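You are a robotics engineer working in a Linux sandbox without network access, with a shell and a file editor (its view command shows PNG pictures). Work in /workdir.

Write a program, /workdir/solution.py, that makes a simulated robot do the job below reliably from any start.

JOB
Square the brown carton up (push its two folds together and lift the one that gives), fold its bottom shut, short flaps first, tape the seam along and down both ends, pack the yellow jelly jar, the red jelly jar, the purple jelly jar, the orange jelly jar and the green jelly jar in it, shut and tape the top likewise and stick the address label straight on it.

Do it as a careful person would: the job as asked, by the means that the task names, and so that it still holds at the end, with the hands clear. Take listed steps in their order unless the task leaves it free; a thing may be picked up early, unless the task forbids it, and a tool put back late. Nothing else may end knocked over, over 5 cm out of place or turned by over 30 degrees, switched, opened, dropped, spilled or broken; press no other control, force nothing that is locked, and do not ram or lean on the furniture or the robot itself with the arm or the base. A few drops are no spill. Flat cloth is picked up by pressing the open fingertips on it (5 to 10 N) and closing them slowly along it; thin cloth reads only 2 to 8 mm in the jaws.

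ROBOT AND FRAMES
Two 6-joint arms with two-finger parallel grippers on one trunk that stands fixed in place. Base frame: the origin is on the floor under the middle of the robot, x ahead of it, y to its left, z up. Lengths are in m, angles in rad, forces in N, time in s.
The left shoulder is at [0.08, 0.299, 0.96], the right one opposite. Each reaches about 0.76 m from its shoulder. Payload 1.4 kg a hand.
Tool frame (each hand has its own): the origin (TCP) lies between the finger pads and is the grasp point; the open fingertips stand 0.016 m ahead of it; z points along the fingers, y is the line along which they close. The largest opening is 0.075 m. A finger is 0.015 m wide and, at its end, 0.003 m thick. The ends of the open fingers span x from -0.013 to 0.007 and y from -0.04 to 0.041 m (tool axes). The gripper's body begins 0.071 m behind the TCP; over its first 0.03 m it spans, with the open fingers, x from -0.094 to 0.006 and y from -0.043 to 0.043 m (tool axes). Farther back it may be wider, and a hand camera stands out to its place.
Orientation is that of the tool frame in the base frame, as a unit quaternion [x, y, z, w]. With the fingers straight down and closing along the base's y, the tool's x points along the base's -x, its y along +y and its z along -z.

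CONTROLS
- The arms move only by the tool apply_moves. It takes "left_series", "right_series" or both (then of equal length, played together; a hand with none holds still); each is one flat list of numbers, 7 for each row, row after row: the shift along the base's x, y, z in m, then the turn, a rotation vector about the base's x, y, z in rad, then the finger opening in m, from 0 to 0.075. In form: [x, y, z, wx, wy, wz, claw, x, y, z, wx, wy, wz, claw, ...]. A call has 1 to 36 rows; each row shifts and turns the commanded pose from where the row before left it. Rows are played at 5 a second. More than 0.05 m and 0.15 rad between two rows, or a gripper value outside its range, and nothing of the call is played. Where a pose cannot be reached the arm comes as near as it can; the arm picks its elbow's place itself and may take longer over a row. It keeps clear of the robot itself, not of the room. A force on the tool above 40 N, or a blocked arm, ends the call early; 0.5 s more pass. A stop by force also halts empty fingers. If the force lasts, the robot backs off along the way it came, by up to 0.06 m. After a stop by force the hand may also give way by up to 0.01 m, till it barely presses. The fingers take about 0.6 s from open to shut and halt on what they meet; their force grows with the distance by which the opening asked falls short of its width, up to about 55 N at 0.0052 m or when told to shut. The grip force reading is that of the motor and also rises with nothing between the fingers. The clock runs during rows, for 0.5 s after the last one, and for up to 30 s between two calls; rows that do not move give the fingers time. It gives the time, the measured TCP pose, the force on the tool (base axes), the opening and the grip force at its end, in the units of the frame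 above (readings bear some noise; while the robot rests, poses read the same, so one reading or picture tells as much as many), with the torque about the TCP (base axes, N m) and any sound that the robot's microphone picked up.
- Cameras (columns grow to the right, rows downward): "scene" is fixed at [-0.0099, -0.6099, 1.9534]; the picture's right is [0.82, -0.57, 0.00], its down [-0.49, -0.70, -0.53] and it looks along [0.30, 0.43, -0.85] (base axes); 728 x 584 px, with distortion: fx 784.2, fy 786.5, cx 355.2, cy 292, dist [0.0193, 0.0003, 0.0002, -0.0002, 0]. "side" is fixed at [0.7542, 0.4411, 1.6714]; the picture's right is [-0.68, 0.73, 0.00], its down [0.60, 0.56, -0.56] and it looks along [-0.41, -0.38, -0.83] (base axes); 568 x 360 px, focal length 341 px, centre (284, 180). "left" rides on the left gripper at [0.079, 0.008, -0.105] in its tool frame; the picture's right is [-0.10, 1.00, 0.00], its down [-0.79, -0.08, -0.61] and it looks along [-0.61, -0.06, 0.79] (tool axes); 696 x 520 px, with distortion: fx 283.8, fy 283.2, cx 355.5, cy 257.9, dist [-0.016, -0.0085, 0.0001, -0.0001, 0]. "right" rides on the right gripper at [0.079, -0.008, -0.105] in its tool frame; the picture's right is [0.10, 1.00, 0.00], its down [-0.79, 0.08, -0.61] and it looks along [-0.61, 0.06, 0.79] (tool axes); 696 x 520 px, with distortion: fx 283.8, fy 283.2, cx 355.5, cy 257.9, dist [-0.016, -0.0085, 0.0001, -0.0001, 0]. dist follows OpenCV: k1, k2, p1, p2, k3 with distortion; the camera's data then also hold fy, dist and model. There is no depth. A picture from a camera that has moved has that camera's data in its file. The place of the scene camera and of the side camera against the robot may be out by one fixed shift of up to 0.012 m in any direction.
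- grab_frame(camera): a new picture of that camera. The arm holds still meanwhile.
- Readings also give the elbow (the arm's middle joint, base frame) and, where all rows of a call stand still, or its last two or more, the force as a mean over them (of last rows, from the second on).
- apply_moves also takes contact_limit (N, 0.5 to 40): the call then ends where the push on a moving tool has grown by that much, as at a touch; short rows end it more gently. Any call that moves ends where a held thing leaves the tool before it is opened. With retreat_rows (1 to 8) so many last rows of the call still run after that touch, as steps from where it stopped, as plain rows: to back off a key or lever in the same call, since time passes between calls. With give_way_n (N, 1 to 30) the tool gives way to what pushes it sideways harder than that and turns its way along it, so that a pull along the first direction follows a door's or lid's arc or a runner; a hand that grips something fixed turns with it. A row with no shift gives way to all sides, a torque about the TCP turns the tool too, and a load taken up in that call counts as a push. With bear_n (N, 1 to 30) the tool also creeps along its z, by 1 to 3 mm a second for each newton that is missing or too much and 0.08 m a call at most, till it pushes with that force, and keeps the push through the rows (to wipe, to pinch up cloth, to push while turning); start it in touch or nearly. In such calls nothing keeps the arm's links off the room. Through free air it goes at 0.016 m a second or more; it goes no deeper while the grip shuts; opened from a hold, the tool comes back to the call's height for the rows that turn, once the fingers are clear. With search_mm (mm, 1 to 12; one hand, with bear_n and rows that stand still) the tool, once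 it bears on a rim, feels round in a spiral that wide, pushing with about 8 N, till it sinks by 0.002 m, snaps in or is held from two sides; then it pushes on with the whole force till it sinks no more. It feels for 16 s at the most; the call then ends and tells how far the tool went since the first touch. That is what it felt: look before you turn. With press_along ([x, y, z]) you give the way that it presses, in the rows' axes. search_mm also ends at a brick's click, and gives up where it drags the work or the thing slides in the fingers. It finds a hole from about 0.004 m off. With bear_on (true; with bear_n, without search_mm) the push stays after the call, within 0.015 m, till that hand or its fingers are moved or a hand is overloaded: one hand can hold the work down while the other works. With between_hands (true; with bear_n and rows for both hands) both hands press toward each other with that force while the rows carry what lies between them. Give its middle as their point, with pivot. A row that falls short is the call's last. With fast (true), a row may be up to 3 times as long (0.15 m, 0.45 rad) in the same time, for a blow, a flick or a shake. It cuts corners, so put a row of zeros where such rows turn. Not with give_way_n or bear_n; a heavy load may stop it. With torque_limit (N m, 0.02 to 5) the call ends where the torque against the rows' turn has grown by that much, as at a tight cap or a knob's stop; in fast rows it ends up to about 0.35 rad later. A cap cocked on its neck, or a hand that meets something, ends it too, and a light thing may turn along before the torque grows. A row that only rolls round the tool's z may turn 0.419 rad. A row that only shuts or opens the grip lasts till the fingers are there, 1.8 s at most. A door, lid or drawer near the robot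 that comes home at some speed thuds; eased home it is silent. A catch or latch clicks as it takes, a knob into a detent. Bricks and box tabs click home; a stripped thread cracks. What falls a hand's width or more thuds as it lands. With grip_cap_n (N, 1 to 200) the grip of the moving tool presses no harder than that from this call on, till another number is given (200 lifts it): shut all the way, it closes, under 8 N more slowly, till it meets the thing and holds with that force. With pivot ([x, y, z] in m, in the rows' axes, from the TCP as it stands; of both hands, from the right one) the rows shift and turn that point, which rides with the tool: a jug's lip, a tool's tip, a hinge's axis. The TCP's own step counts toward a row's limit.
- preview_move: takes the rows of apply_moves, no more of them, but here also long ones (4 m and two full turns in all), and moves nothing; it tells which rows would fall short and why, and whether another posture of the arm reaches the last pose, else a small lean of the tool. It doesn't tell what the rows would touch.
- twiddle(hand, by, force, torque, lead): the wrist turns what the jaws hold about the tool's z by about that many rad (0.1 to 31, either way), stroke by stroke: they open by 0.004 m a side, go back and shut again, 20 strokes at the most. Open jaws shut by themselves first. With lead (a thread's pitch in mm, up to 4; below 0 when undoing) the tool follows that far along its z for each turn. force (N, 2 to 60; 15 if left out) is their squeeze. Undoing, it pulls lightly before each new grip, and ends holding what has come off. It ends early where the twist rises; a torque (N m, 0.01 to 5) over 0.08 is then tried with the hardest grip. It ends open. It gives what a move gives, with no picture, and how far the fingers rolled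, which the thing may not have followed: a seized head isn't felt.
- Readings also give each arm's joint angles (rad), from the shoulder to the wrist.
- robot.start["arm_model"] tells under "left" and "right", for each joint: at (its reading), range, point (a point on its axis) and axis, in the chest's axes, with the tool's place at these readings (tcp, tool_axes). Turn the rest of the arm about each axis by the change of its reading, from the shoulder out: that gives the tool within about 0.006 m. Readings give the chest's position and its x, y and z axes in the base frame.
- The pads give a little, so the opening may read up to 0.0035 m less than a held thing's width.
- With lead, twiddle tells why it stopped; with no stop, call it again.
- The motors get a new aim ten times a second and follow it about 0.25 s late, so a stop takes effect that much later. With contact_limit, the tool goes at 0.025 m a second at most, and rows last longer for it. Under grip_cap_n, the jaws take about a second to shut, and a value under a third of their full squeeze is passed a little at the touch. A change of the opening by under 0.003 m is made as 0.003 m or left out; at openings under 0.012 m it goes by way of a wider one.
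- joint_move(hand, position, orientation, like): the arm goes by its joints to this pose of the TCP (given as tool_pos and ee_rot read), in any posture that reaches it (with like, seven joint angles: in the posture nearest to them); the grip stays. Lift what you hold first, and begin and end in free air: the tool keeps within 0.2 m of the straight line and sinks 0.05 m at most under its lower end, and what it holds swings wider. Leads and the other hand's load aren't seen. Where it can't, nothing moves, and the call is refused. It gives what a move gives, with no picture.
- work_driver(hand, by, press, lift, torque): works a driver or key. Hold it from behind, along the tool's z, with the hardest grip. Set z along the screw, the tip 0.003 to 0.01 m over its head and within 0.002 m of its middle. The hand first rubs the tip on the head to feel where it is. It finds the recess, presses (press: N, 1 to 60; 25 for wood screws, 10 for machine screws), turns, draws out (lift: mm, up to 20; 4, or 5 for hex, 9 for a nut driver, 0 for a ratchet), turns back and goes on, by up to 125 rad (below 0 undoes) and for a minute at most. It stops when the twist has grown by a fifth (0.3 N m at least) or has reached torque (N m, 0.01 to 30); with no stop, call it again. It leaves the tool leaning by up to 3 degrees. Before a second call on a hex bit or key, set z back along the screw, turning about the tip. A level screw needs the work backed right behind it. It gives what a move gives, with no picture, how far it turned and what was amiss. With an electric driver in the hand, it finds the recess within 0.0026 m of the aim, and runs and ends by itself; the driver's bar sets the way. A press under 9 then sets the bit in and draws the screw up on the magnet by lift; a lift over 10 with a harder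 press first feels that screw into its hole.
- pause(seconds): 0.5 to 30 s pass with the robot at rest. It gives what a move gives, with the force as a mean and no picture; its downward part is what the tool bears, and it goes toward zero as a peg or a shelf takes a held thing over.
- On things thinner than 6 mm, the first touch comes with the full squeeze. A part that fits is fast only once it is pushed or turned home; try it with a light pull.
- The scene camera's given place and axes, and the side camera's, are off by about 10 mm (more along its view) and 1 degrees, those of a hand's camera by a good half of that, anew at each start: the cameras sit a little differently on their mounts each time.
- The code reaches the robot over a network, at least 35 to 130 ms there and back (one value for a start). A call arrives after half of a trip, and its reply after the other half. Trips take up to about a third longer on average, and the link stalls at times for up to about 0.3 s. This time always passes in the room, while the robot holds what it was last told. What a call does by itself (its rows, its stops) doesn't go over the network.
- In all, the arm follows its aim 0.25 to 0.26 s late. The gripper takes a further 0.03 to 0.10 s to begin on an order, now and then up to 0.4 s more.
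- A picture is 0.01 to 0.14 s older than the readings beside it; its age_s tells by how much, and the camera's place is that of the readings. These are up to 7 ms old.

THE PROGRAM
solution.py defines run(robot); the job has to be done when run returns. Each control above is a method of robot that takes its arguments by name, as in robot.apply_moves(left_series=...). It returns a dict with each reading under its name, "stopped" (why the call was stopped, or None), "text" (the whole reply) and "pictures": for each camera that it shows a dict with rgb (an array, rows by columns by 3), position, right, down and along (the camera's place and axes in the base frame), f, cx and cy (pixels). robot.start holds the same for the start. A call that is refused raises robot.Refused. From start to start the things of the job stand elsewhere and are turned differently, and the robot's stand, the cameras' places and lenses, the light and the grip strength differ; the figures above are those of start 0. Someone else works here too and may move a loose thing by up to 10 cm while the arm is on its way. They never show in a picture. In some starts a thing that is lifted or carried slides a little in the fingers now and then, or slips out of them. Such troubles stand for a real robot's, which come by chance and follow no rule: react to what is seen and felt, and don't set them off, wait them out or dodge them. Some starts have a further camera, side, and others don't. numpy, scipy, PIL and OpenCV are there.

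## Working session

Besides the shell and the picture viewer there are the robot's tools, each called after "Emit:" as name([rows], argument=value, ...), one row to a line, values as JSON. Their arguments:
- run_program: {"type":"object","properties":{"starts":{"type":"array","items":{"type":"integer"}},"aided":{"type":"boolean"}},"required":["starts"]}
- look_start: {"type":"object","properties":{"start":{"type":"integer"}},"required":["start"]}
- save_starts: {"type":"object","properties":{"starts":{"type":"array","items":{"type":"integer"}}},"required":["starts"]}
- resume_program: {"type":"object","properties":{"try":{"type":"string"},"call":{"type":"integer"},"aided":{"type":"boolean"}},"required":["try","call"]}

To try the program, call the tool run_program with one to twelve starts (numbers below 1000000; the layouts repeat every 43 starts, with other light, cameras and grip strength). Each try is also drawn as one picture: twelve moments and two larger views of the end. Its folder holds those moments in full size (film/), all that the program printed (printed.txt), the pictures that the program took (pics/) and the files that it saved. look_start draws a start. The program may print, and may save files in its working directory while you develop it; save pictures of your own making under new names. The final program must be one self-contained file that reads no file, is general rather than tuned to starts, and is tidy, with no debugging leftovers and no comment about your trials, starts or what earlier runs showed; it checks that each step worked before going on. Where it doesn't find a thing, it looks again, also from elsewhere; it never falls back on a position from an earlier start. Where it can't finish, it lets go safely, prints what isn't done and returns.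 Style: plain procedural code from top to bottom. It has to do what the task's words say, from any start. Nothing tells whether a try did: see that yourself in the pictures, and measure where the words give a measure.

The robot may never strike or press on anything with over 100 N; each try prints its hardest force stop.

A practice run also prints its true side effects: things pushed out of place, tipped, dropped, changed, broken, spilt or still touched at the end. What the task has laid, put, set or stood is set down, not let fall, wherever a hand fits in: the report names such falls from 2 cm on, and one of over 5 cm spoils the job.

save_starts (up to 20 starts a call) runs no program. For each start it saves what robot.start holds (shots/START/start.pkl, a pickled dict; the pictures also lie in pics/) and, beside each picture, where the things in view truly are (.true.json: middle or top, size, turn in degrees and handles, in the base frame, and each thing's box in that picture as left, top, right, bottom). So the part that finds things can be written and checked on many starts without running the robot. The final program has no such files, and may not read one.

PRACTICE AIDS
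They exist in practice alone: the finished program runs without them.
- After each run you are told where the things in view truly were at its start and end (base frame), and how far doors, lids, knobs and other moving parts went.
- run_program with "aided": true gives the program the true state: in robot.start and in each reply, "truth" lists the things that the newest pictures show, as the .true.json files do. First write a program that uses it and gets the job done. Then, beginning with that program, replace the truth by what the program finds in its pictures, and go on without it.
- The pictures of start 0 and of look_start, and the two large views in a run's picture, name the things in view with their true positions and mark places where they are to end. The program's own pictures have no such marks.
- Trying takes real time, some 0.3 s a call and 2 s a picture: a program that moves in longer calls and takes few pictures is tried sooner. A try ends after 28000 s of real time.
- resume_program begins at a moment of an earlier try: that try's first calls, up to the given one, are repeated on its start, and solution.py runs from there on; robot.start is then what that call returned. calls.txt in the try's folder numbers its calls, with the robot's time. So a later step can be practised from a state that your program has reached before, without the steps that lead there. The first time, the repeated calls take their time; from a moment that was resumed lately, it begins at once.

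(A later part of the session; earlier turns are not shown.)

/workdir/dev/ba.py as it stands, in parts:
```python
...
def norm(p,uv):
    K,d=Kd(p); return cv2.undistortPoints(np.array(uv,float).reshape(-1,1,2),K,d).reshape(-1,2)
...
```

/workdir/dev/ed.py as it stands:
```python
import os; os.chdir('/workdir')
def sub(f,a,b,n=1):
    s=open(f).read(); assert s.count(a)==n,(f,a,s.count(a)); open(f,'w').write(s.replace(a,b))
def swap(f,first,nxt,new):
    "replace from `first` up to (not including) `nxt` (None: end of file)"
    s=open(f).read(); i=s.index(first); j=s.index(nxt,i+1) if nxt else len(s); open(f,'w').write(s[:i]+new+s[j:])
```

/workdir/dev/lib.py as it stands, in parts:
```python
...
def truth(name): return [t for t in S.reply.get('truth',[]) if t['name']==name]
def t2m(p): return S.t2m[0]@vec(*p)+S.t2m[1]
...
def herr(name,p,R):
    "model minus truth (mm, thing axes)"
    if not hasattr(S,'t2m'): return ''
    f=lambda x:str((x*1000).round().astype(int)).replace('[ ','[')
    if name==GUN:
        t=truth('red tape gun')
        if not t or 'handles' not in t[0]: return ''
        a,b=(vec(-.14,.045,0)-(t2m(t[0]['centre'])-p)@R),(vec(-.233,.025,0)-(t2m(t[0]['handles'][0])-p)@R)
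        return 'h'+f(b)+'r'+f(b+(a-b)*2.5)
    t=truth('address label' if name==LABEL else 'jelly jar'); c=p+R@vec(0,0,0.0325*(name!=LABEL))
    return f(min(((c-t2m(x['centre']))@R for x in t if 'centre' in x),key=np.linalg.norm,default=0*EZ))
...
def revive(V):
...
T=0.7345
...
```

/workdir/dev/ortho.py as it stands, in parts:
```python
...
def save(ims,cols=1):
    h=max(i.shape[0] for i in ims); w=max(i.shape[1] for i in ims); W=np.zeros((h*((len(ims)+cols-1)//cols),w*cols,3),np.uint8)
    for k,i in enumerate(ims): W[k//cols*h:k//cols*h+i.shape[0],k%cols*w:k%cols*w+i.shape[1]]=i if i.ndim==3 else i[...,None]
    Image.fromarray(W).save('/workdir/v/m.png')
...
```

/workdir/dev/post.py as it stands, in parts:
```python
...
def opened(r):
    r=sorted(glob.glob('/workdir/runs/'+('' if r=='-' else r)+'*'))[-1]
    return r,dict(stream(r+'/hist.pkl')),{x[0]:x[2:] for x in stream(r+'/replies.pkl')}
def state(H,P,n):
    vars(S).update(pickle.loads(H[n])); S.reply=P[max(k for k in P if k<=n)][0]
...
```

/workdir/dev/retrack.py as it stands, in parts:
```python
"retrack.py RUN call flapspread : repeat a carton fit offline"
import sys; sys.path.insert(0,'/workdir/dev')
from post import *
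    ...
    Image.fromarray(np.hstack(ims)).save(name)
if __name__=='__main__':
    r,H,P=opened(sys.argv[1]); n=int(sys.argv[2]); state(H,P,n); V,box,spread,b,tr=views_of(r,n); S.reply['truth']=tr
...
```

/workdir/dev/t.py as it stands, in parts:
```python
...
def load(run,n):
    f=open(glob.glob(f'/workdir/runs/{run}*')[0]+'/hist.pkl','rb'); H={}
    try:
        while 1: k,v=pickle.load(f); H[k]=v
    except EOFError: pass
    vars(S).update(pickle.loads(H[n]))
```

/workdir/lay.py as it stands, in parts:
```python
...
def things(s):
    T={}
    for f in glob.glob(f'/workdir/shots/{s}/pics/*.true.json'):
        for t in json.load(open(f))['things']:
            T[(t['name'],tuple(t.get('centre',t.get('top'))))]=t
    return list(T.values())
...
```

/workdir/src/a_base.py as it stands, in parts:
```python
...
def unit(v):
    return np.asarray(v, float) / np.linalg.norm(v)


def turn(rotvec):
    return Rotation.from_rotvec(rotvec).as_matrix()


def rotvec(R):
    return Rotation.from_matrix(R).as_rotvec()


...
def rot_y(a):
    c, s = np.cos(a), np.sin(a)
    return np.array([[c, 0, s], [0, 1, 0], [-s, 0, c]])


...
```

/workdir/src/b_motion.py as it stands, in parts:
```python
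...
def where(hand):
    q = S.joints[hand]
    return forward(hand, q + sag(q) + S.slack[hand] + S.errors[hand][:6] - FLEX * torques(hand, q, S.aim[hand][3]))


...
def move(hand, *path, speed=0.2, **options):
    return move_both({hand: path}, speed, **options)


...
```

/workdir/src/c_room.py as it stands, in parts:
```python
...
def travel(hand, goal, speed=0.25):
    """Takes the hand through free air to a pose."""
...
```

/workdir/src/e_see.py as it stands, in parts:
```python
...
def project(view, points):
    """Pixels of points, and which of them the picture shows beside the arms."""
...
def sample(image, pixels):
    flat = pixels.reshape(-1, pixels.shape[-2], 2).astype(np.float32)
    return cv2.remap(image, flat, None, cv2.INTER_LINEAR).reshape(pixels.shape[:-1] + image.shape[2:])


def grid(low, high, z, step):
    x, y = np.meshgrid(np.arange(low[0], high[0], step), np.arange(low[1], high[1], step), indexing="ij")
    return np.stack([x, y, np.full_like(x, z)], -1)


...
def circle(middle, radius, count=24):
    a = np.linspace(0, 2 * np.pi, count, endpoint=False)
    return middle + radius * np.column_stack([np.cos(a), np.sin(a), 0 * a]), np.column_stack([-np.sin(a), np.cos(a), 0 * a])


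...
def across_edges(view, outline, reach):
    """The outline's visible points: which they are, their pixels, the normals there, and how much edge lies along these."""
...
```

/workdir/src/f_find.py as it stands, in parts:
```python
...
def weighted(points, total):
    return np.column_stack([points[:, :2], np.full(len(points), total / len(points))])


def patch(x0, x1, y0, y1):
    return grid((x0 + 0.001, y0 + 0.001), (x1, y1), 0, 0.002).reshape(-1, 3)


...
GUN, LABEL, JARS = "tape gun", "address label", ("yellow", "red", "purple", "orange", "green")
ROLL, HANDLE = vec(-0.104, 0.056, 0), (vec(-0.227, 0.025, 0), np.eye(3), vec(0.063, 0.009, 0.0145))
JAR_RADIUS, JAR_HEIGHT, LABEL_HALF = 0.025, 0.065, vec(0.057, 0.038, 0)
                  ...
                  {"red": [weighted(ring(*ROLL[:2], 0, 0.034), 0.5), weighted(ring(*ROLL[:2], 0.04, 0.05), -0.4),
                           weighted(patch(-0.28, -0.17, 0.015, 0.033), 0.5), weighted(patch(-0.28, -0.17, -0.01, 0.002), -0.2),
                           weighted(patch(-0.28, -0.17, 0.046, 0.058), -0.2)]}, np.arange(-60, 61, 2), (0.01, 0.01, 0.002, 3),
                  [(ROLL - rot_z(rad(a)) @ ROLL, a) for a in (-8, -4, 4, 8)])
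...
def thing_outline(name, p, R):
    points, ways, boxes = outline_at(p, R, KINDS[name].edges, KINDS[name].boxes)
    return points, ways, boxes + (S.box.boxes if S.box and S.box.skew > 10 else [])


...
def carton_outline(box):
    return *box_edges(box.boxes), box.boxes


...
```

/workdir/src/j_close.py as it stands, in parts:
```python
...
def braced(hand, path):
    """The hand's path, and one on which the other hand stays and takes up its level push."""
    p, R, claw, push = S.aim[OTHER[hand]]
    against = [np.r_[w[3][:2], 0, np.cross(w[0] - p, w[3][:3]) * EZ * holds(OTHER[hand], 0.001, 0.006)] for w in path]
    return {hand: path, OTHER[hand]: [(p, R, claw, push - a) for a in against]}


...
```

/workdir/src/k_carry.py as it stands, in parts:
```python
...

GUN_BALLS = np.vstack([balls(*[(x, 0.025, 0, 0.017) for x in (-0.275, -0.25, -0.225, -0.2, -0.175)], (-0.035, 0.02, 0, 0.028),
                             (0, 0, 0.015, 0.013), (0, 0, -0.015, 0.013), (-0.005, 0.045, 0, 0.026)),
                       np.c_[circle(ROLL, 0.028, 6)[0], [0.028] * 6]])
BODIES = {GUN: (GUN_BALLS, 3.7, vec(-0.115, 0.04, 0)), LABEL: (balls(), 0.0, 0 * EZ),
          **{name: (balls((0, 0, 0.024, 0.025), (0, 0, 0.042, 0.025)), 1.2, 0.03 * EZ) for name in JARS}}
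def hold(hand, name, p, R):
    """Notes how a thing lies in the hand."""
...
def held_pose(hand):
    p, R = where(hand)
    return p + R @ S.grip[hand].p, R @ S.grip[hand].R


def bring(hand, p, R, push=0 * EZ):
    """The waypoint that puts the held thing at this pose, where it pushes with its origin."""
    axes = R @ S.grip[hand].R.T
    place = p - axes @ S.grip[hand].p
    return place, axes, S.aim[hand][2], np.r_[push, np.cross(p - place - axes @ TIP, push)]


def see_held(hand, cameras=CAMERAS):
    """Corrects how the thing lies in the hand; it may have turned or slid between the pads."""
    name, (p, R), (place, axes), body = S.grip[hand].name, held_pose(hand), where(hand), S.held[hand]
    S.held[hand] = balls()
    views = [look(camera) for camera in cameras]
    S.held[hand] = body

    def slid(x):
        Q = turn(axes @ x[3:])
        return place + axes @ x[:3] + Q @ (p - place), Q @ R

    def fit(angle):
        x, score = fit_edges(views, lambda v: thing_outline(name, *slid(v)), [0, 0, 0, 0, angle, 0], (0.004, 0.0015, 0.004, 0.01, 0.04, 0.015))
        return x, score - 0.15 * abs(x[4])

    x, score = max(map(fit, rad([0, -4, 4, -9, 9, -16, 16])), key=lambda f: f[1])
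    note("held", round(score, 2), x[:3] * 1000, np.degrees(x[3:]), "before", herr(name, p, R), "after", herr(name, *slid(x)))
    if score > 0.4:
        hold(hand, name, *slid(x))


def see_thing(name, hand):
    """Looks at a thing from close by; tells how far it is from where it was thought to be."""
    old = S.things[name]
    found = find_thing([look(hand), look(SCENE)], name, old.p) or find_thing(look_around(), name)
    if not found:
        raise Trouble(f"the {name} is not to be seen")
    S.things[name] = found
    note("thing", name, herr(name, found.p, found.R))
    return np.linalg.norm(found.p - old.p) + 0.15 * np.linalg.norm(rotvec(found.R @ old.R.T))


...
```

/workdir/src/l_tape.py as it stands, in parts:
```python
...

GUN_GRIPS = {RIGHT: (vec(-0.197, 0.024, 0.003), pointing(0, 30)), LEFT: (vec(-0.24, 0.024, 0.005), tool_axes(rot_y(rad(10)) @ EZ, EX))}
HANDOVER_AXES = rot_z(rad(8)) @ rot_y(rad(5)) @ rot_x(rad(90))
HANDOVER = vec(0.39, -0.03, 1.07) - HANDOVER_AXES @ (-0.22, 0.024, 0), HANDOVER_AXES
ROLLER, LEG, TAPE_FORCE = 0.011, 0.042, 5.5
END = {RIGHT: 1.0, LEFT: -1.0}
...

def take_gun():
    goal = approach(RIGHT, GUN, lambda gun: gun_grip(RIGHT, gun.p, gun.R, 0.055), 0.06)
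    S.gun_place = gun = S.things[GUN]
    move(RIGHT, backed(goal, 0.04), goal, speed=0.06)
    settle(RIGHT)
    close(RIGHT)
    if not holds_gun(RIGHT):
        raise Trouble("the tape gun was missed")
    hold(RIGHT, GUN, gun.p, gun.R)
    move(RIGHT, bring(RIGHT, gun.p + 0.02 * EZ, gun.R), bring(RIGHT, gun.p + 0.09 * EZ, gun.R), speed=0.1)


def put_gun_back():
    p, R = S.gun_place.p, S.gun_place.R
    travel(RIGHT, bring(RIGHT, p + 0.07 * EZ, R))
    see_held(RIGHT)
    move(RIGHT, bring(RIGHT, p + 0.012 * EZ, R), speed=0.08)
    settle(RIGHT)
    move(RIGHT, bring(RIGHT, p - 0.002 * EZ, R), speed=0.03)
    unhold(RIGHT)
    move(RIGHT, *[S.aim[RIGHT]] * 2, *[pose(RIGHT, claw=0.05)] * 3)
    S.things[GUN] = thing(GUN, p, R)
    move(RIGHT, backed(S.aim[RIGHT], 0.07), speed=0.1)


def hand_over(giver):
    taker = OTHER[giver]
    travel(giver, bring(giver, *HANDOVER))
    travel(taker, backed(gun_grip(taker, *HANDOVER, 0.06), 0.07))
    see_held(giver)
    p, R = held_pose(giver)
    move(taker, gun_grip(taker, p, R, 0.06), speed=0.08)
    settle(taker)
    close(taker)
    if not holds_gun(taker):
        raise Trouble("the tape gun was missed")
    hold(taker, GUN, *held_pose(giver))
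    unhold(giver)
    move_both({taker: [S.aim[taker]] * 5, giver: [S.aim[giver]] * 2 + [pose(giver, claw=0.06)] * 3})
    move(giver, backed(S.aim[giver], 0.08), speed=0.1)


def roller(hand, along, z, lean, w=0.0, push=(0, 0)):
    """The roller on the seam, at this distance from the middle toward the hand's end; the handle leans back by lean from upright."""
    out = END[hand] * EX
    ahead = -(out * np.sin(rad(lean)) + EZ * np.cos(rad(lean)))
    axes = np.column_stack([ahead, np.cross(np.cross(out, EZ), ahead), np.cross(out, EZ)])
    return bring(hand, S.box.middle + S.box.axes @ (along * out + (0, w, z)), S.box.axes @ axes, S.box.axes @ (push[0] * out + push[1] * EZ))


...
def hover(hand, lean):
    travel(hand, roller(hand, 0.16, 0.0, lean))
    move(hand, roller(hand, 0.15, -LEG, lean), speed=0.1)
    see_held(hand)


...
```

View /workdir/v/m.png

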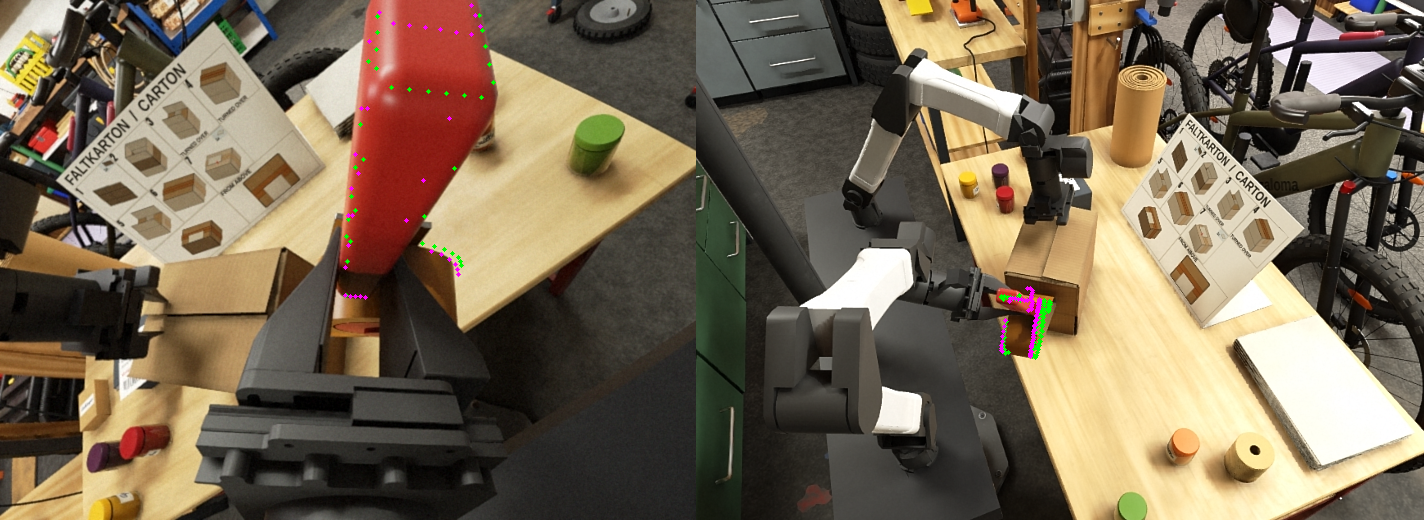

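```bash
cd /workdir && cat >> dev/retrack.py <<'E'
E
python3 - <<'E'
import sys; sys.path.insert(0,'/workdir/dev')
from ed import *
sub('dev/retrack.py',"if __name__=='__main__':",'''def load(r,ns):
    V=[]
    for n in ns:
        f=glob.glob(f'{r}/my/{n:03d}_*.png')[0][:-4]; v=pickle.load(open(f+'.pkl','rb')); v['rgb']=np.array(Image.open(f+'.png')); V.append(v)
    return revive(V)
def zoom(v,outs,at,half=60,k=5):
    c=project(v,at)[0].astype(int); l,t=np.maximum(c-half,0); im=cv2.resize(v['rgb'][t:t+2*half,l:l+2*half],None,fx=k,fy=k,interpolation=cv2.INTER_CUBIC)
    for o,col in zip(outs,((0,255,0),(255,0,255),(0,255,255))):
        for p in across_edges(v,o,2)[1]: cv2.circle(im,tuple(int(x) for x in (p-(l,t)+0.5)*k),2,col,-1)
    return im
if __name__=='__main__':''')
E
cat > /tmp/a.py <<'E'
import sys; sys.path.insert(0,'/workdir/dev')
from retrack import *
r,H,P=opened('114_start17'); state(H,P,160); p,R=held_pose(RIGHT); t=truth('red tape gun')[0]; print(t, S.t2m, S.errors[SCENE])
c,h=t2m(t['centre']),t2m(t['handles'][0]); a=R@unit(vec(0.093,0.02,0)); b=unit(c-h); Q=turn(np.cross(a,b)); R2=Q@R; p2=c-R2@vec(-.14,.045,0)
print(np.linalg.norm(c-h),np.degrees(rotvec(R.T@R2)))
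V=load(r,(161,162,163)); o=[thing_outline(GUN,p,R),thing_outline(GUN,p2,R2),carton_outline(S.box)]
Image.fromarray(zoom(V[2],o,p+R@ROLL,70,5)).save('/workdir/v/m.png')
E
python3 /tmp/a.py
```

```text
{'name': 'red tape gun', 'centre': [0.292, -0.191, 0.979], 'size': [0.307, 0.125, 0.058], 'yaw': 55.0, 'tilt': 91, 'foot_top_z': [0.814, 1.144], 'handles': [[0.273, -0.217, 1.068]]} (array([[ 1.   , -0.031,  0.   ],
       [ 0.031,  1.   ,  0.   ],
       [ 0.   ,  0.   ,  1.   ]]), array([ 0.01 ,  0.001, -0.009])) [ 0.043 -0.003 -0.016  0.021  0.004  0.03 ]
0.09464671151181128 [-0.496  2.307 -3.15 ]
```

View /workdir/v/m.png

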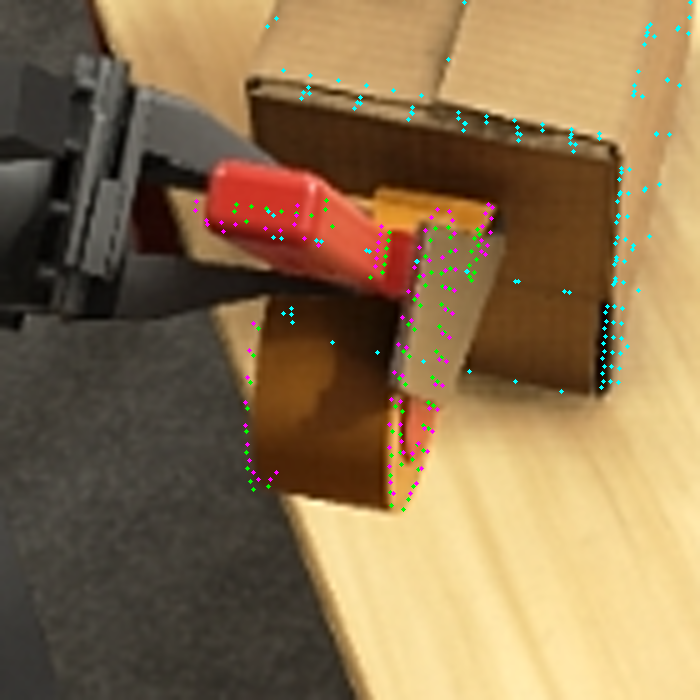

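```bash
cd /workdir && cat > /tmp/a.py <<'E'
import sys; sys.path.insert(0,'/workdir/dev')
from retrack import *
r,H,P=opened('114_start17'); state(H,P,156); g=S.things[GUN]; V=load(r,(153,154)); v=V[0]
def ortho(v,z):
    G=grid((-0.31,-0.04),(0.04,0.13),z,0.0003); px,sh=project(v,G@g.R.T+g.p); im=sample(v['rgb'],px).transpose(1,0,2).copy()
    for x in np.arange(-0.3,0.04,0.02): im[::6,int((x+0.31)/0.0003)]=(0,255,255)
    for y in (0,0.014,0.036,0.056): im[int((y+0.04)/0.0003),::6]=(0,255,0)
    return im[::-1]
Image.fromarray(np.vstack([ortho(v,0.012)[150:]])).save('/workdir/v/m.png')
for n in (156,157,158,159,160):
    state(H,P,n); t=truth('red tape gun')
    if t: print(n,t[0]['yaw'],t[0]['tilt'],t[0]['centre'],t[0]['handles'])
E
python3 /tmp/a.py
```

```text
156 5.0 0 [0.489, -0.303, 0.769] [[0.397, -0.328, 0.769]]
157 3.0 0 [0.49, -0.308, 0.769] [[0.397, -0.329, 0.769]]
158 2.0 1 [0.487, -0.308, 0.851] [[0.394, -0.329, 0.853]]
159 54.0 91 [0.287, -0.201, 1.02] [[0.269, -0.225, 1.11]]
160 55.0 91 [0.292, -0.191, 0.979] [[0.273, -0.217, 1.068]]
```

View /workdir/v/m.png

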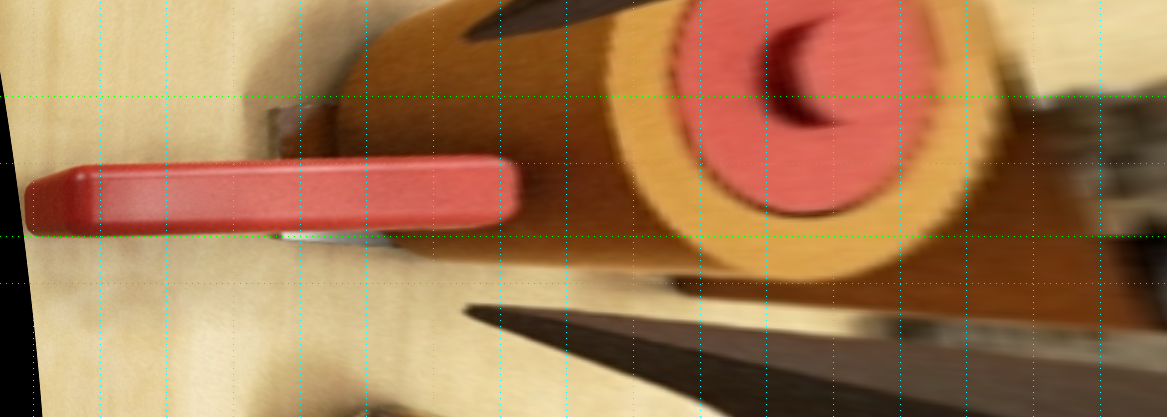

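```bash
cd /workdir && python3 - <<'E'
import sys; sys.path.insert(0,'/workdir/dev')
from ed import *
f='src/f_find.py'
sub(f,'ROLL, HANDLE = vec(-0.104, 0.056, 0), (vec(-0.227, 0.025, 0), np.eye(3), vec(0.063, 0.009, 0.0145))','ROLL, HANDLE = vec(-0.102, 0.0596, 0), (vec(-0.226, 0.0335, 0), np.eye(3), vec(0.063, 0.009, 0.0145))')
sub(f,'''weighted(patch(-0.28, -0.17, 0.015, 0.033), 0.5), weighted(patch(-0.28, -0.17, -0.01, 0.002), -0.2),
                           weighted(patch(-0.28, -0.17, 0.046, 0.058), -0.2)]''','''weighted(patch(-0.28, -0.17, 0.024, 0.042), 0.5), weighted(patch(-0.28, -0.17, -0.001, 0.011), -0.2),
                           weighted(patch(-0.28, -0.17, 0.055, 0.067), -0.2)]''')
f='src/k_carry.py'
sub(f,'(x, 0.025, 0, 0.017)','(x, 0.0335, 0, 0.017)')
sub(f,'vec(-0.115, 0.04, 0)','vec(-0.114, 0.044, 0)')
swap(f,'def see_held(','def see_thing(','')
f='src/l_tape.py'
sub(f,'vec(-0.197, 0.024, 0.003)','vec(-0.196, 0.0335, 0.003)'); sub(f,'vec(-0.24, 0.024, 0.005)','vec(-0.239, 0.0335, 0.005)'); sub(f,'(-0.22, 0.024, 0)','(-0.22, 0.0335, 0)')
sub(f,'ROLLER, LEG, TAPE_FORCE = 0.011, 0.042, 5.5','ROLLER, LEG, TAPE_FORCE, DROOP = 0.012, 0.042, 5.5, 2.5')
sub(f,'def take_gun():','''def hold_gun(hand, p, R, droop=0.0):
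    """The pads turn the handle flush with them; held level, the gun then droops between them."""
    place, axes = where(hand)
    gripped = (place - p) @ R * (1, 0, 1) + HANDLE[0] * EY
    R = turn(np.cross(R[:, 1], axes[:, 1] * np.sign(R[:, 1] @ axes[:, 1]))) @ R @ rot_y(rad(droop))
    hold(hand, GUN, place - R @ gripped, R)


def take_gun():''')
sub(f,'''    hold(RIGHT, GUN, gun.p, gun.R)
''','''    hold_gun(RIGHT, gun.p, gun.R, DROOP)
''')
sub(f,'''    travel(RIGHT, bring(RIGHT, p + 0.07 * EZ, R))
    see_held(RIGHT)
''','''    hold_gun(RIGHT, *held_pose(RIGHT), DROOP)
    travel(RIGHT, bring(RIGHT, p + 0.07 * EZ, R))
''')
sub(f,'''    see_held(giver)
''','')
sub(f,'hold(taker, GUN, *held_pose(giver))','hold_gun(taker, *held_pose(giver))')
sub(f,'''    move(hand, roller(hand, 0.15, -LEG, lean), speed=0.1)
    see_held(hand)
''','''    move(hand, roller(hand, 0.15, -LEG, lean), speed=0.1)
''')
sub('src/j_close.py','[(p, R, claw, push - a) for a in against]','[(p, R, claw, push * (0, 0, 1, 1, 1, 0) - a) for a in against]')
sub('dev/lib.py','vec(-.14,.045,0)-','vec(-.1383,.0499,0)-'); sub('dev/lib.py','vec(-.233,.025,0)-','vec(-.232,.033,0)-')
E
dev/sol.sh "init(robot,'114_start17',151); tape_seam()" && python3 dev/dry.py
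```

```text
end 151 134
close.r[O-17 B-15] lift_off.l[r0.10 ] travel.l[r0.11 ] hand_over.l[O-18 ] close.l[O-17 ] hand_over.r[O-18 ]
```

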